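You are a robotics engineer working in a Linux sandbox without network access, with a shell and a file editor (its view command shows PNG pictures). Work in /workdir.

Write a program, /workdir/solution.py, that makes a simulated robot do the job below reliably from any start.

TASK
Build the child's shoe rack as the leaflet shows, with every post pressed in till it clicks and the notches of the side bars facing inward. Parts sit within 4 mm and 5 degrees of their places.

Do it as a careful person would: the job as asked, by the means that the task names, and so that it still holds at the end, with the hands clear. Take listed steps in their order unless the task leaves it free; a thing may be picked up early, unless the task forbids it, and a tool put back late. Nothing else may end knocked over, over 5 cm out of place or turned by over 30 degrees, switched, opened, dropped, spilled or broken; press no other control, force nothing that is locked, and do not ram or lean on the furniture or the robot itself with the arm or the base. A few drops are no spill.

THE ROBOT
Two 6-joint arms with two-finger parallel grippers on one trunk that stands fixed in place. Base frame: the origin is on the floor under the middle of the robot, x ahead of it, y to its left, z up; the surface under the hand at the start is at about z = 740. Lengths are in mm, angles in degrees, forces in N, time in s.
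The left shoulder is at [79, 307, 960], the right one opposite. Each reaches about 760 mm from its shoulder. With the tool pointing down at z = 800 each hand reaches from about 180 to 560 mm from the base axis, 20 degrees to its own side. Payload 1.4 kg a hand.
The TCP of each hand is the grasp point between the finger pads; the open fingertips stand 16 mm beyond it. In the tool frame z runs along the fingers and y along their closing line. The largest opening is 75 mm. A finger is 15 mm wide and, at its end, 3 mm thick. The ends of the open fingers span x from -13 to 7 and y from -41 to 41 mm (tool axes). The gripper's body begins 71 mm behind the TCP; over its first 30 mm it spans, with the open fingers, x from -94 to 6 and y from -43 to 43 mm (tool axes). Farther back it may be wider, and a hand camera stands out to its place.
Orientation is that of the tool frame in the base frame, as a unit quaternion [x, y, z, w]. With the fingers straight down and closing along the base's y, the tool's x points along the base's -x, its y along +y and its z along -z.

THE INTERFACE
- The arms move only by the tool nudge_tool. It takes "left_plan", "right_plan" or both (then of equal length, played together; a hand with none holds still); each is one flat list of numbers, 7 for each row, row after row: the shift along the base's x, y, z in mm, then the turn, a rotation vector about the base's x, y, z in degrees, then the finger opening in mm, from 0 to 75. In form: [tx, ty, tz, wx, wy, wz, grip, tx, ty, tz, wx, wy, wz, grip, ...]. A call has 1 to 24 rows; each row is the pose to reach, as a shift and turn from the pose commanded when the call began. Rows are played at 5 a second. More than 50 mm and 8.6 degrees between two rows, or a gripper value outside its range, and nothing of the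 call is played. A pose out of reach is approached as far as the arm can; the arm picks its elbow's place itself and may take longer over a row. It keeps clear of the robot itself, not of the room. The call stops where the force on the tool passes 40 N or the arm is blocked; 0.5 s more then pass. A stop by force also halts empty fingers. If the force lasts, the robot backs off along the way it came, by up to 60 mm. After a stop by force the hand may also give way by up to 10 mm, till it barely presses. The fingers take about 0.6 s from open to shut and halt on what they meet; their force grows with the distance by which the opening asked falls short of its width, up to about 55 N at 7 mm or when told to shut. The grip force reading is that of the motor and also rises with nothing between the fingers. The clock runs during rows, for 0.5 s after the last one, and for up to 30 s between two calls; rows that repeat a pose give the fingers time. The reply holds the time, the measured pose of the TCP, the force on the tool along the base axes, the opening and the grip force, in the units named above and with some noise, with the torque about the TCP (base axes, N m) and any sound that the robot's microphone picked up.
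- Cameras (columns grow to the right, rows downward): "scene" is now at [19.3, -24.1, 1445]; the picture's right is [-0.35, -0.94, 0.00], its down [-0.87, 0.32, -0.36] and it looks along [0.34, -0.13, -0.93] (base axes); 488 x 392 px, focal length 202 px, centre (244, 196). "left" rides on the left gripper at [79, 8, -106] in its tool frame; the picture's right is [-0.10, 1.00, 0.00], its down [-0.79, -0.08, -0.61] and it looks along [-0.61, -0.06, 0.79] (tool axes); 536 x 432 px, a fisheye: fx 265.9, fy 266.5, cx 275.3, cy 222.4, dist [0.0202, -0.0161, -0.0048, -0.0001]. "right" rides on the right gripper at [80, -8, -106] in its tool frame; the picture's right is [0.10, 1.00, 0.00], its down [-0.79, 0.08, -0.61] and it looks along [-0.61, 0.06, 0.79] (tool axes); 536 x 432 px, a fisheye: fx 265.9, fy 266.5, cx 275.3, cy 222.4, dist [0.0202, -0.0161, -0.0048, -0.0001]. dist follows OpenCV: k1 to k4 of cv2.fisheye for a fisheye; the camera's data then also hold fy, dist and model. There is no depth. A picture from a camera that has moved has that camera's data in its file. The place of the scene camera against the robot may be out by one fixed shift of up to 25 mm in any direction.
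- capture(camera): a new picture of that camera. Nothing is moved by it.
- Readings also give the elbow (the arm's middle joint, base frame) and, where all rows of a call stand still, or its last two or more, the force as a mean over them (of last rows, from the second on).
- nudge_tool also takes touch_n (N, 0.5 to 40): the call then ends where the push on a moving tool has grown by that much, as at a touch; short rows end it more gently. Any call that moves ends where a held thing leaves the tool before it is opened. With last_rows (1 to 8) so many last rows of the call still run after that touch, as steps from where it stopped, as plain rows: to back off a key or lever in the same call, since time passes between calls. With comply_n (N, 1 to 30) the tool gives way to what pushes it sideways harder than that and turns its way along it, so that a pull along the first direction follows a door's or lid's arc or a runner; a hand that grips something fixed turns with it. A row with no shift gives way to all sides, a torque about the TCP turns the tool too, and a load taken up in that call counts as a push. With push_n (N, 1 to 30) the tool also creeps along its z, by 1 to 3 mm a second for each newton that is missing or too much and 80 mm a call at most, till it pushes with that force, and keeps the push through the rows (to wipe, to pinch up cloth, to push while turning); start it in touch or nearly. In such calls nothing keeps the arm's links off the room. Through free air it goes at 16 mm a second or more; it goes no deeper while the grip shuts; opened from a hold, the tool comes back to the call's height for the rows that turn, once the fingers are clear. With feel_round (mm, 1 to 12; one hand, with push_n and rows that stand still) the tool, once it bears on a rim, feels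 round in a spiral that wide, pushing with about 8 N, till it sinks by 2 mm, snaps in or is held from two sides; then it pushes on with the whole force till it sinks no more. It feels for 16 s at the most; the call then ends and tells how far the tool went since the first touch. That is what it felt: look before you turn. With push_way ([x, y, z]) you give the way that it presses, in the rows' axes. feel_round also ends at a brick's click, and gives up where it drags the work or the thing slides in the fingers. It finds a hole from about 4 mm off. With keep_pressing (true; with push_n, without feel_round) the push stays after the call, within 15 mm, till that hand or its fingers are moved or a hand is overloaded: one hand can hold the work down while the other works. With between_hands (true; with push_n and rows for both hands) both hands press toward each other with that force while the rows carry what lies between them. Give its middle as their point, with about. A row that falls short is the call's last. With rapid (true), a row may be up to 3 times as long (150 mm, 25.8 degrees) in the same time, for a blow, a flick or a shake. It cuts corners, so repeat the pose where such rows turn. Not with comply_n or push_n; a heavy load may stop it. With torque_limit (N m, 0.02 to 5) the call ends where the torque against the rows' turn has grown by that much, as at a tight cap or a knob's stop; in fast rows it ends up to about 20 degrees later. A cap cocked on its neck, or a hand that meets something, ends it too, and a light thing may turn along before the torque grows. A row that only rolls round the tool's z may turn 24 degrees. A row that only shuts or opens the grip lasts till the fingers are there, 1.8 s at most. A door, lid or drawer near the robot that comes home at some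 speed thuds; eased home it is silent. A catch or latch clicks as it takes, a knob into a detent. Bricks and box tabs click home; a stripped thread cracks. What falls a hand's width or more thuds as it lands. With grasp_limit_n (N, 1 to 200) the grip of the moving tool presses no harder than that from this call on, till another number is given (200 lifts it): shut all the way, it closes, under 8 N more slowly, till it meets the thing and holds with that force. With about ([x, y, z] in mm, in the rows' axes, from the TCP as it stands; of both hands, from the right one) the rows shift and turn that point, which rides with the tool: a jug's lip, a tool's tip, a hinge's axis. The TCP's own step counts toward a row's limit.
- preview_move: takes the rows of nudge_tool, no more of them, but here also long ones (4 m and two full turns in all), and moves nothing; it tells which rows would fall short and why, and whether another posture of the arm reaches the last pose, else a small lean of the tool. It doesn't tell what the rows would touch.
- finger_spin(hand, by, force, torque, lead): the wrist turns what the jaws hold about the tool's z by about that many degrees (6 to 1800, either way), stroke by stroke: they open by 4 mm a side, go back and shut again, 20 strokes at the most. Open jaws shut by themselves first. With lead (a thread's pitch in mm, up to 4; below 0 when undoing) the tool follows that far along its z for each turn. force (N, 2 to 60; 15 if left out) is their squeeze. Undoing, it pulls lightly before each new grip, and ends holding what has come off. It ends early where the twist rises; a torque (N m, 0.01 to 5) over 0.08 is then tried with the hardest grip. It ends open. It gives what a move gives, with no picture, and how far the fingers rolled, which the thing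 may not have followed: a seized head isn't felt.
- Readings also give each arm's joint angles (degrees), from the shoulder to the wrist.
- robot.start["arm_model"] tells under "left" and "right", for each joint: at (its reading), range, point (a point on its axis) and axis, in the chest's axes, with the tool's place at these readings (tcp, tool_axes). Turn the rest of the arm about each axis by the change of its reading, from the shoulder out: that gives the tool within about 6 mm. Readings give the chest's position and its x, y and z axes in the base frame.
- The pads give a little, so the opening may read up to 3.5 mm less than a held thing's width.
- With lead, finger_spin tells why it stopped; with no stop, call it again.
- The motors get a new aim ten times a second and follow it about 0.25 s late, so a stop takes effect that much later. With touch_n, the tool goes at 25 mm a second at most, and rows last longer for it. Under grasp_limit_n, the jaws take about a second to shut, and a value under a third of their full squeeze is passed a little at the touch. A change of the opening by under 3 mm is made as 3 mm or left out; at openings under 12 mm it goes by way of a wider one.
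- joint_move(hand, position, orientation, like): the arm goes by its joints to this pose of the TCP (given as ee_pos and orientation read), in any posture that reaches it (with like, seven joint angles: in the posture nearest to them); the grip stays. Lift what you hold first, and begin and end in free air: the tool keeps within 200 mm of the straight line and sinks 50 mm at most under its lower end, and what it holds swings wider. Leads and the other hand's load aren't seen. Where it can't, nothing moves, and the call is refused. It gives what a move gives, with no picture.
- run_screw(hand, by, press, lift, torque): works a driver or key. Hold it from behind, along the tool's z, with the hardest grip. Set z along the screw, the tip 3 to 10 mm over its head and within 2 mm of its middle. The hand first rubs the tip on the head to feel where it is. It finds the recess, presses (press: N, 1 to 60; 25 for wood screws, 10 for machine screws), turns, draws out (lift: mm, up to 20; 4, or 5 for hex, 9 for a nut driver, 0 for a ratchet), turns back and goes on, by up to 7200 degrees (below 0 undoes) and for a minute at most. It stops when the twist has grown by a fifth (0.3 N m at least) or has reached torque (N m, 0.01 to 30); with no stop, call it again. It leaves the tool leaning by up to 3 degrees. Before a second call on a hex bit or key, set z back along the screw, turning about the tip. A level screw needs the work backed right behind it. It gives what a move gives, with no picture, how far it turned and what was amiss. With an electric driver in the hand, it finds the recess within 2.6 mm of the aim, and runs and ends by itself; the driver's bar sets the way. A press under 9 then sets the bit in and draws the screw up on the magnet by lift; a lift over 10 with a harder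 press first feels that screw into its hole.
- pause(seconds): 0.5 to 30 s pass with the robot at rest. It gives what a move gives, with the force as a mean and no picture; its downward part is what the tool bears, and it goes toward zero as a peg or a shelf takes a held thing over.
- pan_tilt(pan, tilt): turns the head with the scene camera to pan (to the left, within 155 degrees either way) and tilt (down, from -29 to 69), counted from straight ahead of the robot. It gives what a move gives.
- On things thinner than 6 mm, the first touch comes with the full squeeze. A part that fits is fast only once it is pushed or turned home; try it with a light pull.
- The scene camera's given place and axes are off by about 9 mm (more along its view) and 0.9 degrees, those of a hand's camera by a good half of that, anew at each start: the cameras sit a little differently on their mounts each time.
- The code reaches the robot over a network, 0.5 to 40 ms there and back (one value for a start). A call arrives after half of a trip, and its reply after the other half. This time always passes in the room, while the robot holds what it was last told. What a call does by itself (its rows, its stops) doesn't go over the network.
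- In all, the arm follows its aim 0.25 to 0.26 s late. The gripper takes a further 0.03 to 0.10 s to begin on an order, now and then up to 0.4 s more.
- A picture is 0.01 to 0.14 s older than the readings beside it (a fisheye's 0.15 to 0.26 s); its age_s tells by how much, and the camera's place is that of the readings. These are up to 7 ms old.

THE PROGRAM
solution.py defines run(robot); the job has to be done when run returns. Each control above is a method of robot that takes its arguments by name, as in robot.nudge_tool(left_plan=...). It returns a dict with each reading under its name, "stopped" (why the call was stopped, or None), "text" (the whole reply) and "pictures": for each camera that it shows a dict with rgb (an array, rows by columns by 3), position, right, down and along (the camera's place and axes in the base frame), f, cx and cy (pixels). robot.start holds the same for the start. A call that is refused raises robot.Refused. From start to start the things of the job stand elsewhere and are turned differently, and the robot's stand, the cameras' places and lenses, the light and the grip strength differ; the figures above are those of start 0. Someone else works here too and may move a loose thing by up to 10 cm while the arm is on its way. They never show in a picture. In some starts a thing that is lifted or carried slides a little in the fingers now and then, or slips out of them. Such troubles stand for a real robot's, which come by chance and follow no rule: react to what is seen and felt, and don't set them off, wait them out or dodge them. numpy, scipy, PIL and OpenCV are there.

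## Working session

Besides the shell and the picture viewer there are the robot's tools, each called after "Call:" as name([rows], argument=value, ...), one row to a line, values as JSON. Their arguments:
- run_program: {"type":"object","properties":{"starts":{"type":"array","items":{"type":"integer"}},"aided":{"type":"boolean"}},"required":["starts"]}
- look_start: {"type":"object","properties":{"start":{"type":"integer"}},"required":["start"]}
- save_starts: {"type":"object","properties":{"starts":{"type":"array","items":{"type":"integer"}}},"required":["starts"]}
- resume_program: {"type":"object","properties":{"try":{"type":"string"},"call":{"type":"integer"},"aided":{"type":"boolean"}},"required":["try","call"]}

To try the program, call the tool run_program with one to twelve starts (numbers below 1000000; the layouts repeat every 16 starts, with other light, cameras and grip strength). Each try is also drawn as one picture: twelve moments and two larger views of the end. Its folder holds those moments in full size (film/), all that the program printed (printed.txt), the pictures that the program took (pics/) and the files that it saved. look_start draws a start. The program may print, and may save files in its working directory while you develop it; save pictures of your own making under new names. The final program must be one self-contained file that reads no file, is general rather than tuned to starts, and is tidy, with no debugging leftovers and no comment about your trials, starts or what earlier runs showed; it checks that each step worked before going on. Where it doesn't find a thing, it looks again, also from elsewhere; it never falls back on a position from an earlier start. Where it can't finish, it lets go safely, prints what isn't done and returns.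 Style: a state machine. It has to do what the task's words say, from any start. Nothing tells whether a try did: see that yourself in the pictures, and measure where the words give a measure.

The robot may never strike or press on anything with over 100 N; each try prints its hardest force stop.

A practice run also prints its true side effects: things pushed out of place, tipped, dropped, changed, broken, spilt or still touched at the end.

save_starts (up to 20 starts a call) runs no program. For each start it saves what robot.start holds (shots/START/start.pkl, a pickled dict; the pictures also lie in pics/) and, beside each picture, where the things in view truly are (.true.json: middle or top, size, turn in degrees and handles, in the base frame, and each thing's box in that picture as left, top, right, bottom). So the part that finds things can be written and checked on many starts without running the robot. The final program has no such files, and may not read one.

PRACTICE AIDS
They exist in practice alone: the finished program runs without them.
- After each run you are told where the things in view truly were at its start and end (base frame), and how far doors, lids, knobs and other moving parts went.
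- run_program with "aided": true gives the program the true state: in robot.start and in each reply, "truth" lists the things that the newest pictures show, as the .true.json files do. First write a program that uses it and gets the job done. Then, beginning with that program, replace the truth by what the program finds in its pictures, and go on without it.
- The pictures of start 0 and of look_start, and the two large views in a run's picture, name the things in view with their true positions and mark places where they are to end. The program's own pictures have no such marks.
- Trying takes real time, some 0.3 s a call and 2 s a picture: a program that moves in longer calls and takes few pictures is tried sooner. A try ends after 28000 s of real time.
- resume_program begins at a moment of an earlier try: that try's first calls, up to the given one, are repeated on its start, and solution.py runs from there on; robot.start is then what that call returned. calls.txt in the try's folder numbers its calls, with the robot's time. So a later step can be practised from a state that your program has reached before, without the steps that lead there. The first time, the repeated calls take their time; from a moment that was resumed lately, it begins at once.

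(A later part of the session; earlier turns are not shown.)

```bash
cd /workdir && awk '/ fit: upper near right/{f=1} f' runs/025_start6/trace.txt | head -110 | cut -c1-260 | grep -v 'rows.*w 75'
```

```text
#448 fit: upper near right post ('right', 1.1, array([ 406.5, -103.1,  969.2]), array([ 0.7, -0.4, -0.6]))
      #450 t=700 left 12 rows [ 288.   471.8 1022.7] F [ 1.  -0.6 -2.4] w 35.6 
      #452 t=706 right 24 rows [ 446.7 -154.7 1040.4] F [-0.7 -0.7  0.4] w 11.0 
      #454 t=709 right 14 rows [ 402.1  -88.5 1024.3] F [0.1 0.6 2. ] w 11.0 
    look #455 right 0.3s known 21 sh0:80/178 mi11:95/63 ra2:69/130 mi12:100/22 po1:100/16 po7:105/84 po4:40/13 po9:42/15 ra18:60/99 ra17:65/99 po3:93/31 ra20:4/36 | shelf [ 1.5 -9.  -0.6]; post [ -4.7 -10.7 165.4]
       misfit [  2.4   4.1 -44. ] unsure 6.48
      #458 t=716 left 24 rows [541.6 -11.2 989.7] F [0.7 0.8 2.3] w 74.7 
      #459 t=717 left 1 rows [541.9 -11.4 989.7] F [1.4 0.1 1.6] w 74.7 
    look #460 left 0.3s known 21 mi11:88/128 ra2:56/48 po7:73/84 po9:47/76 ra18:103/56 ra20:-1/53 ra17:61/35 po4:68/39 po6:77/40 | shelf [ 1.5 -9.4 -0.6]; post [ -5.4 -11.  164.4]
       misfit [  3.2   4.3 -43. ] unsure 6.48
      #463 t=720 left 6 rows [ 512.2  -33.8 1008.4] F [ 6.6 -3.9  3.3] w 74.7 
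    look #464 left 0.3s known 20 mi11:97/134 ra2:89/45 po9:80/80 po7:56/84 ra20:3/68 po4:68/22 po6:59/25 | shelf [ 1.5 -9.1 -0.6]; post [ -8.2  -9.  169.6]
       misfit [  6.1   2.6 -48.2] unsure 1.20
      #467 t=724 left 6 rows [ 499.9   13.  1016.3] F [ 6.3 -2.5  2.8] w 74.7 
    look #468 left 0.8s known 20 mi11:99/129 sh0:94/64 ra2:99/77 po9:59/75 po7:95/84 po6:52/60 po4:46/32 ra18:84/20 ra17:88/19 | shelf [ 1.3 -9.1 -0.6]; post [ -8.4  -9.  170.8]
       misfit [  6.3   2.6 -49.4] unsure 1.15
      #470 t=728 right 8 rows [405.4 -83.9 997.3] F [0.1 0.5 1.6] w 11.0 
      #471 t=730 right 8 rows [407.4 -85.4 998.5] F [ 0.  -0.5  1.3] w 11.0 
      #472 t=732 right 8 rows [408.  -85.5 999.8] F [0.5 0.  1.1] w 11.0 
       hovered [  0.1  -0.7 -27. ]
    look #473 right 1.0s known 20 sh0:86/220 mi11:100/62 ra2:71/141 po7:109/83 po4:10/14 ra18:59/99 ra17:67/99 po3:97/28 | shelf [ 1.3 -9.1 -0.6]; post [ -2.4  -4.8 148.1]
       misfit [  0.5  -1.9 -26.7] unsure 1.96
    look #475 left 0.9s known 20 mi11:99/126 sh0:91/64 ra2:99/74 po9:58/69 po7:95/84 po6:53/60 po4:54/32 ra18:79/20 ra17:92/19 | shelf [ 1.3 -9.1 -0.6]; post [ -2.7  -4.6 148.2]
       misfit [  0.9  -2.1 -26.8] unsure 1.30
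      #476 t=737 right 8 rows [409.1 -88.  998.3] F [-0.2 -0.2  1.7] w 11.0 
       hovered [ -0.9   0.1 -25.5]
      #477 t=739 right 6 rows [407.7 -89.3 988.3] F [-1.9  0.5  4.6] w 11.0 
       height 16.0
       height 16.0
      #478 t=740 right 4 rows [ 406.5  -91.1 1015.6] F [-0.2 -1.9 -3.5] w 11.0 
    look #479 left 0.8s known 20 mi11:98/130 sh0:89/64 ra2:95/78 po9:64/76 po7:93/84 po6:55/60 po4:43/32 ra18:82/20 ra17:91/19 | shelf [ 1.3 -9.1 -0.6]; post [ -2.5  -9.7 164.5]
       misfit [ -1.4   2.3 -43.1] unsure 1.70
      #481 t=745 right 8 rows [409.4 -84.5 996.6] F [0.4 0.2 2.2] w 11.0 
       hovered [ -1.1  -0.3 -25.2]
      #482 t=746 right 6 rows [407.5 -85.5 987. ] F [-1.7  0.8  4.2] w 11.0 
       height 16.2
       height 16.2
      #483 t=748 right 4 rows [ 408.5  -83.6 1009.1] F [ 1.2  1.6 -2.9] w 11.0 
    look #484 left 1.1s known 20 mi11:95/129 sh0:84/64 ra2:96/76 po9:60/75 po7:94/84 po6:52/60 po4:43/32 ra18:83/20 ra17:88/19 | shelf [ 1.2 -9.1 -0.6]; post [ -1.2  -4.  159.8]
       misfit [ -1.7  -2.3 -38.4] unsure 1.97
      #486 t=752 right 8 rows [406.2 -90.3 995. ] F [-0.2 -2.2  0.8] w 11.0 
      #487 t=754 right 8 rows [407.  -90.9 994.2] F [-0.6 -2.3  1.9] w 11.0 
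      #488 t=756 right 8 rows [407.9 -90.7 994.6] F [-0.7  0.   0.9] w 11.0 
       hovered [  0.5   1.2 -24.2]
      #489 t=758 right 6 rows [407.7 -89.9 988. ] F [-2.3  1.4  5.2] w 11.0 
       height 18.0
       height 18.0
      #490 t=759 right 4 rows [ 407.3  -88.6 1009.5] F [ 0.6  0.  -3.5] w 11.0 
    look #491 left 0.9s known 20 mi11:95/129 sh0:92/64 ra2:96/78 po9:60/76 po7:92/84 po6:52/60 po4:44/32 ra18:81/20 ra17:91/19 | shelf [ 1.2 -9.1 -0.6]; post [ -1.9  -8.  158.3]
       misfit [ -2.1   0.5 -37. ] unsure 2.18
      #493 t=764 right 8 rows [406.8 -85.7 997.6] F [ 0.4 -0.4  1.8] w 11.0 
       hovered [ -0.8  -0.1 -27.7]
      #494 t=765 right 6 rows [406.2 -86.1 979.9] F [ 0.4 -0.1  1.7] w 11.0 
       height 10.2
      #495 t=766 right 3 rows [406.3 -86.5 972.2] F [-0.9 -0.4  2.3] w 11.0 
       height 2.6
#495 secure: upper near right post 
     press 16
      #497 t=768 right 6 rows [404.3 -86.2 966.2] F [-0.9 -1.7 19. ] w 11.0 
     press 20
      #498 t=770 right 6 rows [404.2 -86.6 964.7] F [-0.2 -1.3 20.3] w 11.0 
     press 24
      #499 t=772 right 6 rows [403.4 -87.3 960.3] F [-0.1 -0.8 24.5] w 11.0 
     press 28
      #500 t=773 right 6 rows [402.9 -87.6 958.4] F [-0.1 -2.  27.7] w 11.0 
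      #502 t=775 right 7 rows [406.7 -87.3 972.9] F [-1.   0.2  0.4] w 11.0 
  TROUBLE the post hasn't clicked
#502 recover: upper near right post 
      #503 t=777 right 5 rows [ 407.6  -87.  1020.9] F [ 0.2  0.  -2.1] w 11.0 
#503 choose: upper near right post 
#503 review: upper near right post 
      #505 t=781 left 17 rows [328.5 263.8 920.8] F [ 0.5 -1.5  1.8] w 74.7 
    look #506 left 0.9s known 20 sh0:82/182 mi12:82/124 to14:0/124 mi11:90/61 ra2:54/92 po1:84/62 po5:64/62 po3:107/64 po10:108/38 po7:106/84 po4:85/52 ra18:94/41 ra17:64/54 po8:114/60 po6:73/55 | shelf [ 0.6 -9.9 -0.6]; post [ -1.1  -6.4 170.7]
       misfit [ -4.1  -1.3 -49.4] unsure 10.84
#507 choose: upper near right post 
#507 carry: upper near right post 
#507 fit: upper near right post ('right', 1.1, array([ 411.1, -102.3,  959.8]), array([ 0.7, -0.5, -0.6]))
      #508 t=785 right 8 rows [ 405.7  -86.8 1015.6] F [-0.4 -0.7  1. ] w 11.0 
    look #509 right 1.0s known 20 sh0:94/177 mi11:95/62 ra2:70/138 mi12:89/18 po1:100/16 po7:106/83 po4:25/13 ra18:59/99 ra17:63/99 po3:91/31 | shelf [ 1.5 -9.5 -0.6]; post [ -4.5  -7.2 166.3]
       misfit [  2.6   0.3 -45. ] unsure 11.93
      #512 t=792 left 21 rows [487.6  28.4 998.7] F [-2.3  0.5  0.5] w 74.7 
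    look #513 left 0.9s known 20 mi11:93/131 ra2:57/53 po7:86/84 ra18:100/64 ra17:91/35 po9:55/61 po6:75/39 po4:65/22 | shelf [ 1.4 -9.7 -0.6]; post [ -3.7  -8.2 164. ]
       misfit [  1.3   1.6 -42.6] unsure 1.91
      #516 t=797 left 7 rows [ 506.6  -23.5 1042.1] F [-6.8  4.4 -4. ] w 74.7 
    look #517 left 0.9s known 20 mi11:99/129 ra2:98/52 po9:56/76 po7:74/84 ra17:100/50 po6:42/15 | shelf [ 1.4 -9.6 -0.6]; post [ -4.2  -8.  164.1]
       misfit [  2.    1.3 -42.7] unsure 1.70
      #520 t=800 left 5 rows [504.6  -8.1 992.1] F [ 5.8 -3.4  2.4] w 74.7 
    look #521 left 1.0s known 20 mi11:95/131 ra2:51/41 sh0:92/24 po7:68/78 po6:71/35 po4:72/23 ra18:105/41 po9:52/62 | shelf [ 1.3 -9.5 -0.6]; post [ -4.2  -7.8 163.7]
       misfit [  2.1   1.2 -42.3] unsure 1.64
      #523 t=804 right 8 rows [407.2 -85.7 998.1] F [-0.4  0.7  1.4] w 11.0 
      #524 t=807 right 8 rows [407.7 -87.1 995.6] F [-0.6  0.5  0.9] w 11.0 
       hovered [ -0.6   0.5 -23.8]
    look #525 right 1.0s known 20 sh0:82/195 mi11:97/62 ra2:73/142 po7:109/83 po4:4/15 ra18:62/99 ra17:66/99 | shelf [ 1.4 -9.3 -0.6]; post [ -2.   -6.7 144.8]
       misfit [ -0.2  -0.5 -23.4] unsure 2.26
    look #527 left 0.9s known 20 mi11:94/126 ra2:54/41 sh0:79/24 po7:68/78 po6:71/36 po9:57/62 po4:64/23 ra18:105/41 | shelf [ 1.3 -9.3 -0.6]; post [ -2.1  -6.6 144.8]
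       misfit [  0.1  -0.7 -23.4] unsure 1.69
       hovered [  0.1  -0.7 -23.4]
      #528 t=811 right 5 rows [408.2 -87.4 982.4] F [-0.3  0.3  1.5] w 11.0 
       height 10.5
      #529 t=812 right 3 rows [408.1 -87.5 972.9] F [-1.5  1.3  1.5] w 11.0 
       height 1.1
#529 secure: upper near right post 
     press 16
      #531 t=814 right 6 rows [406.  -87.2 966. ] F [ 0.2 -1.6 16.8] w 11.0 
     press 20
      #532 t=816 right 6 rows [405.7 -87.1 964.9] F [-0.2 -2.2 20.4] w 11.0 
     press 24
      #533 t=818 right 6 rows [404.9 -87.8 961.8] F [-0.4 -0.9 24.2] w 11.0 
     press 28
      #534 t=819 right 6 rows [404.2 -88.  958. ] F [ 0.5 -2.3 26.4] w 11.0 
```

```bash
cd /workdir && grep -o 'the arm would meet [a-z ]*\|the arm would [a-z ]*\|short by' runs/02[2-5]*/trace.txt | sort | uniq -c | grep -v 'short by'; grep -h 'PREVIEW\|out of reach' runs/02[2-5]*/trace.txt | cut -c1-330 | head -20
```

```text
      2 runs/024_start12/trace.txt:the arm would meet the robot
      1 runs/024_start5/trace.txt:the arm would meet the robot
      2 runs/025_start12/trace.txt:the arm would meet the other arm
      #366 t=578 right 2 rows [365.1   6.8 888.1] F [ 0.8  0.4 -0.1] w 29.8 right hand out of reach, approached as far as the arm can: row 1 (row 1: the arm can't take that pose from this posture; short by 0.0 mm and 3.0 degrees) | stops so far: 2
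      PREVIEW right hand would fall short: row 9, 10, 12, 13, 14, 15, 16, 17, 18 (row 9: the arm would meet the robot's body; short by 5.0 mm and 0.0 degrees; no clear posture reaches the last pose from here; it does with the tool turned by [-12.0, 5.0, 8.0] degrees about the base axes)
      PREVIEW right hand would fall short: row 12, 14, 15, 16, 17, 18 (row 12: the arm would meet the robot's body; short by 3.0 mm and 0.0 degrees; no clear posture reaches the last pose from here; it does with the tool turned by [-12.0, 7.0, 6.0] degrees about the base axes)
      #598 t=896 right 24 rows [246.1 249.2 832.9] F [1.  0.1 2.1] w 37.7 right hand out of reach, approached as far as the arm can: row 24 (row 24: the arm would meet the robot's body; short by 4.0 mm and 0.0 degrees)
      #440 t=669 left 4 rows [256.9 186.4 963.5] F [ 0.6  0.1 13.8] w 14.8 left hand out of reach, approached as far as the arm can: row 1 (row 1: the arm would meet the other arm; short by 6.0 mm and 1.0 degrees) | stops so far: 1
      #441 t=669 left 5 rows [257.  186.3 963.6] F [-0.1  0.  13. ] w 14.8 left hand out of reach, approached as far as the arm can: row 1 (row 1: the arm would meet the other arm; short by 16.0 mm and 1.0 degrees) | stops so far: 1
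      #679 t=1050 right 2 rows [271.3 132.4 765.5] F [-2.3 -1.   3.8] w 35.6 right hand out of reach, approached as far as the arm can: row 1 (row 1: the arm can't take that pose from this posture; short by 0.0 mm and 4.0 degrees) | stops so far: 1, the hardest at 40 N
```

```bash
cd /workdir && python dev/t62.py 25.6:464,468,475,491,513,527 | cut -c1-50
```

```text
25.6 464 mi11:98/130 ra2:87/46 po9:80/80 po7:57/84
25.6 468 mi11:99/130 sh0:94/64 ra2:99/78 po9:59/75
25.6 475 mi11:99/126 sh0:91/64 ra2:99/74 po9:58/69
25.6 491 mi11:95/129 sh0:92/64 ra2:96/78 po9:60/76
25.6 513 mi11:92/132 ra2:57/53 po7:86/84 ra18:99/6
25.6 527 mi11:94/126 ra2:54/41 sh0:79/24 po7:68/78
```

View /workdir/v/a.png

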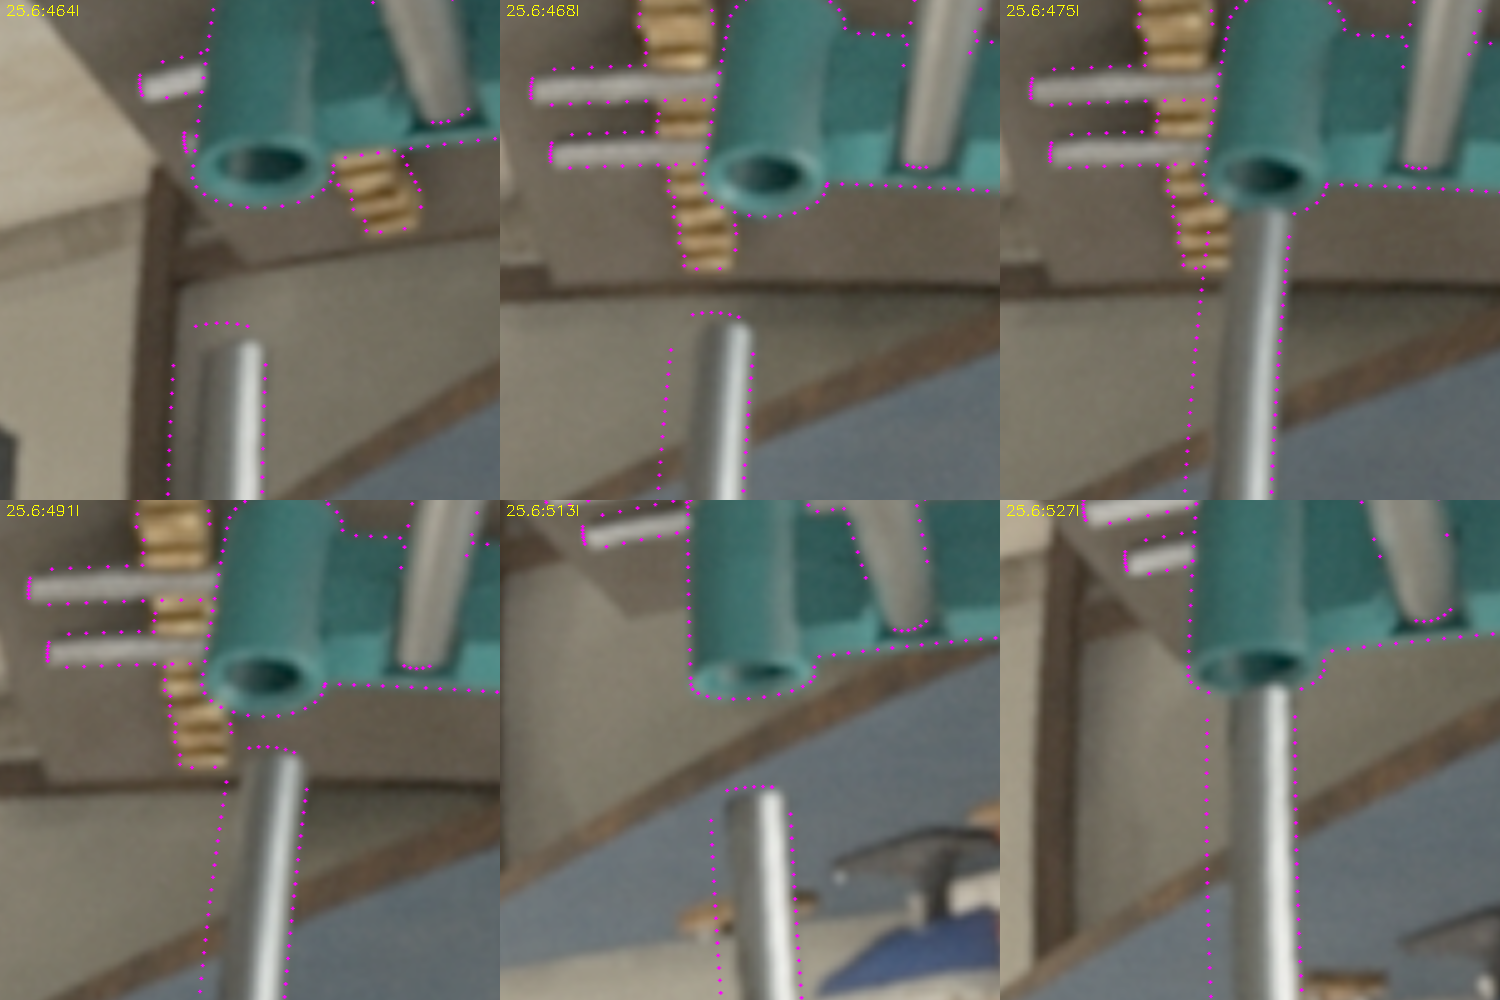

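```bash
cd /workdir && awk '/: upper near right/{f=1} f' runs/025_start6/trace.txt | head -34 | cut -c1-260; grep -h 'right .*rows' runs/025_start6/trace.txt | grep -o 'w [0-9.]*' | sort | uniq -c | tr '\n' ' '; python dev/t64.py 25.6:455,460,464
```

```text
#441 pick: upper near right post ('right', 10.0, array([ 540.7, -173.5,  760.5]), array([ 0.6,  0.2, -0.8]))
      #443 t=690 right 24 rows [ 545.6 -175.1  820.3] F [ 0.2 -0.9  2.5] w 35.6 
    look #444 right 0.3s known 21 sh0:84/95 ra2:91/78 mi11:79/33 po9:72/42 po4:103/64 ra18:81/52 ra20:94/17 ra17:86/45 | shelf [ -2.  -12.1  -0.6]; post [ 20.7 -69.  -51.9]
      #446 t=694 right 8 rows [ 544.2 -154.1  766.6] F [ 0.7 -1.5  2.5] w 35.6 
      #447 t=695 right 2 rows [ 544.2 -154.   766.5] F [-0.3 -0.7  3.7] w 11.0 
      #448 t=697 right 7 rows [ 548.1 -153.8  825.7] F [-0.5 -0.1 -3.6] w 11.0 
#448 carry: upper near right post 
#448 fit: upper near right post ('right', 1.1, array([ 406.5, -103.1,  969.2]), array([ 0.7, -0.4, -0.6]))
      #450 t=700 left 12 rows [ 288.   471.8 1022.7] F [ 1.  -0.6 -2.4] w 35.6 
      #452 t=706 right 24 rows [ 446.7 -154.7 1040.4] F [-0.7 -0.7  0.4] w 11.0 
      #454 t=709 right 14 rows [ 402.1  -88.5 1024.3] F [0.1 0.6 2. ] w 11.0 
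    look #455 right 0.3s known 21 sh0:80/178 mi11:95/63 ra2:69/130 mi12:100/22 po1:100/16 po7:105/84 po4:40/13 po9:42/15 ra18:60/99 ra17:65/99 po3:93/31 ra20:4/36 | shelf [ 1.5 -9.  -0.6]; post [ -4.7 -10.7 165.4]
       misfit [  2.4   4.1 -44. ] unsure 6.48
      #458 t=716 left 24 rows [541.6 -11.2 989.7] F [0.7 0.8 2.3] w 74.7 
      #459 t=717 left 1 rows [541.9 -11.4 989.7] F [1.4 0.1 1.6] w 74.7 
    look #460 left 0.3s known 21 mi11:88/128 ra2:56/48 po7:73/84 po9:47/76 ra18:103/56 ra20:-1/53 ra17:61/35 po4:68/39 po6:77/40 | shelf [ 1.5 -9.4 -0.6]; post [ -5.4 -11.  164.4]
       misfit [  3.2   4.3 -43. ] unsure 6.48
      #463 t=720 left 6 rows [ 512.2  -33.8 1008.4] F [ 6.6 -3.9  3.3] w 74.7 
    look #464 left 0.3s known 20 mi11:97/134 ra2:89/45 po9:80/80 po7:56/84 ra20:3/68 po4:68/22 po6:59/25 | shelf [ 1.5 -9.1 -0.6]; post [ -8.2  -9.  169.6]
       misfit [  6.1   2.6 -48.2] unsure 1.20
      #467 t=724 left 6 rows [ 499.9   13.  1016.3] F [ 6.3 -2.5  2.8] w 74.7 
    look #468 left 0.8s known 20 mi11:99/129 sh0:94/64 ra2:99/77 po9:59/75 po7:95/84 po6:52/60 po4:46/32 ra18:84/20 ra17:88/19 | shelf [ 1.3 -9.1 -0.6]; post [ -8.4  -9.  170.8]
       misfit [  6.3   2.6 -49.4] unsure 1.15
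      #470 t=728 right 8 rows [405.4 -83.9 997.3] F [0.1 0.5 1.6] w 11.0 
      #471 t=730 right 8 rows [407.4 -85.4 998.5] F [ 0.  -0.5  1.3] w 11.0 
      #472 t=732 right 8 rows [408.  -85.5 999.8] F [0.5 0.  1.1] w 11.0 
       hovered [  0.1  -0.7 -27. ]
    look #473 right 1.0s known 20 sh0:86/220 mi11:100/62 ra2:71/141 po7:109/83 po4:10/14 ra18:59/99 ra17:67/99 po3:97/28 | shelf [ 1.3 -9.1 -0.6]; post [ -2.4  -4.8 148.1]
       misfit [  0.5  -1.9 -26.7] unsure 1.96
    look #475 left 0.9s known 20 mi11:99/126 sh0:91/64 ra2:99/74 po9:58/69 po7:95/84 po6:53/60 po4:54/32 ra18:79/20 ra17:92/19 | shelf [ 1.3 -9.1 -0.6]; post [ -2.7  -4.6 148.2]
       misfit [  0.9  -2.1 -26.8] unsure 1.30
      #476 t=737 right 8 rows [409.1 -88.  998.3] F [-0.2 -0.2  1.7] w 11.0 
       hovered [ -0.9   0.1 -25.5]
      #477 t=739 right 6 rows [407.7 -89.3 988.3] F [-1.9  0.5  4.6] w 11.0 
      2 w 1      16 w 10.8      57 w 11.0      18 w 14.6       1 w 14.8      12 w 29.9       2 w 30.1       7 w 35.6      11 w 35.8       2 w 36.5       2 w 45.5       2 w 46.1       1 w 5.0       6 w 74.5       4 w 74.9      13 w 75.1 
```

View /workdir/v/a.png

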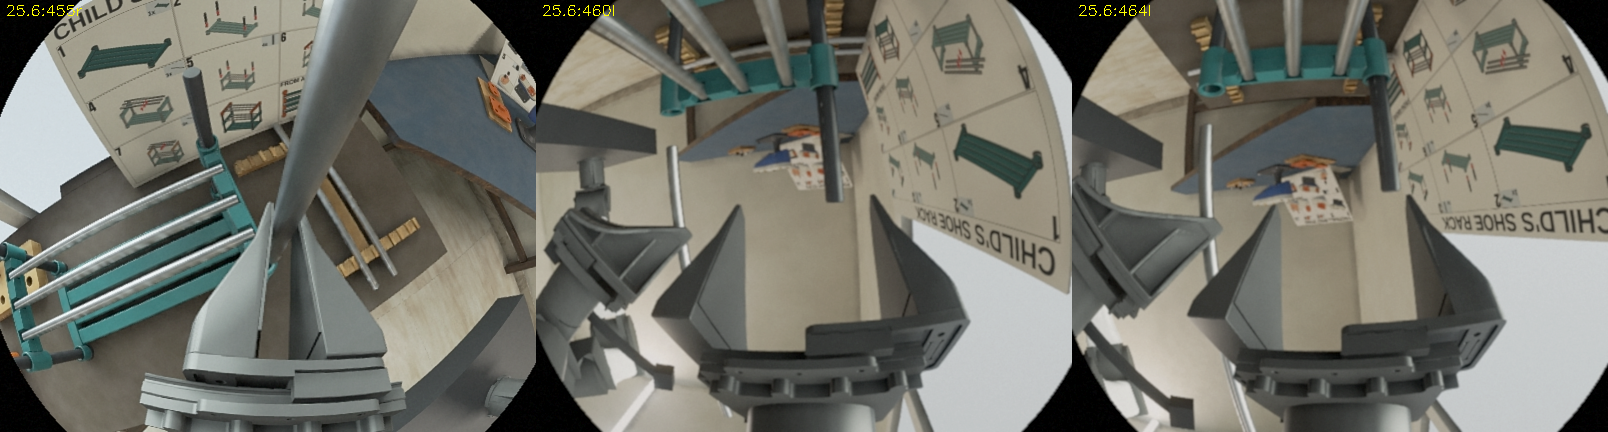

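```bash
cd /workdir && cat > dev/t86.py <<'EOF'
from common import *
np.set_printoptions(precision=1)
f=folder(sys.argv[1]); last=None; idx=int(sys.argv[2])
for a in sorted(glob.glob(f+'/snaps/look*.pkl'),key=number):
    n=number(a); job=load_obj(a); b=job.belief; r=b.things[idx]
    s=(r.pose is not None and tuple((r.pose[:3,3]/10).round()),r.base and r.base.kind.name,r.misses)
    if s!=last and not r.hand: print('before',n,r.pose is not None and (r.pose[:3,3],r.pose[:3,2]),s[1:],'seen',r.seen)
    last=s
EOF
python dev/t86.py 25.6 9 | head -20; grep -o 'look #[0-9]* [lr]\|po9:[-0-9/]*' runs/025_start6/trace.txt | tr '\n' ' ' | sed 's/look #[0-9]* [lr] \(look\)/\1/g' | cut -c1-1500
```

```text
before 8 False (None, 0) seen 0
before 12 (array([630.3, 388.7, 807. ]), array([-0., -0.,  1.])) ('post block', 0) seen 0
before 16 (array([632.2, 383. , 807. ]), array([-0., -0.,  1.])) ('post block', 0) seen 0
before 24 (array([631.9, 366.8, 806.9]), array([-0., -0.,  1.])) ('post block', 0) seen 0
before 32 False (None, 0) seen 0
before 36 (array([344.3, 640.3, 748. ]), array([-1.,  0., -0.])) (None, 0) seen 1
before 108 (array([344.3, 640.6, 746.4]), array([-1.,  0., -0.])) (None, 1) seen 2
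before 114 (array([344.3, 641.1, 746.4]), array([-1.,  0., -0.])) (None, 2) seen 2
before 130 (array([563.5, 513.6, 748. ]), array([-1.,  0., -0.])) (None, 0) seen 3
before 134 (array([563.5, 513.9, 748. ]), array([-1.,  0., -0.])) (None, 1) seen 3
before 141 (array([563.5, 514.2, 748. ]), array([-1.,  0., -0.])) (None, 2) seen 3
before 153 (array([255.4, 336.8, 748. ]), array([-0.4,  0.9,  0. ])) (None, 0) seen 4
before 200 (array([254.6, 336.3, 748.2]), array([-0.5,  0.9, -0. ])) (None, 0) seen 6
before 214 (array([255. , 336.5, 748.2]), array([-0.5,  0.9, -0. ])) (None, 0) seen 9
before 239 (array([255.4, 336.8, 748.2]), array([-0.5,  0.9, -0. ])) (None, 1) seen 9
before 245 (array([ 593.4, -163.8,  747. ]), array([-1.,  0., -0.])) (None, 0) seen 10
before 278 (array([ 591.7, -165.1,  749.3]), array([-1.,  0.,  0.])) (None, 0) seen 12
before 290 (array([ 591.9, -164.9,  749.4]), array([-1.,  0.,  0.])) (None, 0) seen 12
before 313 (array([ 591.9, -165.1,  749.4]), array([-1.,  0.,  0.])) (None, 0) seen 12
before 406 (array([ 582. , -173.1,  753.3]), array([-1.,  0.,  0.])) (None, 0) seen 16
look #12 l look #20 r look #28 r po9:3/44 look #32 l po9:69/102 look #40 l look #47 l look #54 l po9:48/18 look #58 r po9:53/14 look #65 r look #72 r look #91 l look #104 r po9:8/59 look #112 r po9:33/42 look #123 l po9:68/88 look #130 l po9:32/57 look #134 r po9:37/14 look #139 l po9:22/55 look #141 r po9:79/102 look #163 l look #172 l look #174 r po9:68/23 look #193 l look #197 r po9:55/102 look #202 r po9:55/102 look #204 r po9:58/102 look #210 r po9:58/102 look #224 l look #233 l look #235 r po9:32/32 look #239 r po9:73/44 look #245 r po9:74/45 look #259 r look #271 r po9:56/34 look #290 r look #309 l po9:46/27 look #316 l po9:11/23 look #320 r po9:80/30 look #328 l look #346 l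 look #358 r look #363 r look #373 l po9:-1/20 look #387 r look #395 r po9:58/25 look #399 l po9:86/25 look #404 r po9:60/28 look #406 l po9:90/22 look #417 l po9:93/17 look #428 r look #434 r look #444 r po9:72/42 look #455 r po9:42/15 look #460 l po9:47/76 look #464 l po9:80/80 look #468 l po9:59/75 look #475 l po9:58/69 look #479 l po9:64/76 look #484 l po9:60/75 look #491 l po9:60/76 look #509 r look #513 l po9:55/61 look #517 l po9:56/76 look #521 l po9:52/62 look #527 l po9:57/62 look #540 l po9:55/71 look #543 r po9:43/14 look #547 l po9:58/72 look #551 l po9:58/77 look #555 l po9:52/61 look #560 l po9:57/65 look #570 l po9:60/58 look #582 r look #588 r po9:5/80 look #592 r po9:3/81 look #596 l po9:86/101 look #600 r po9:46/102 look #604 l po9:52/92 look #608 l po9:51/102 look #618 l po9:53/1
```

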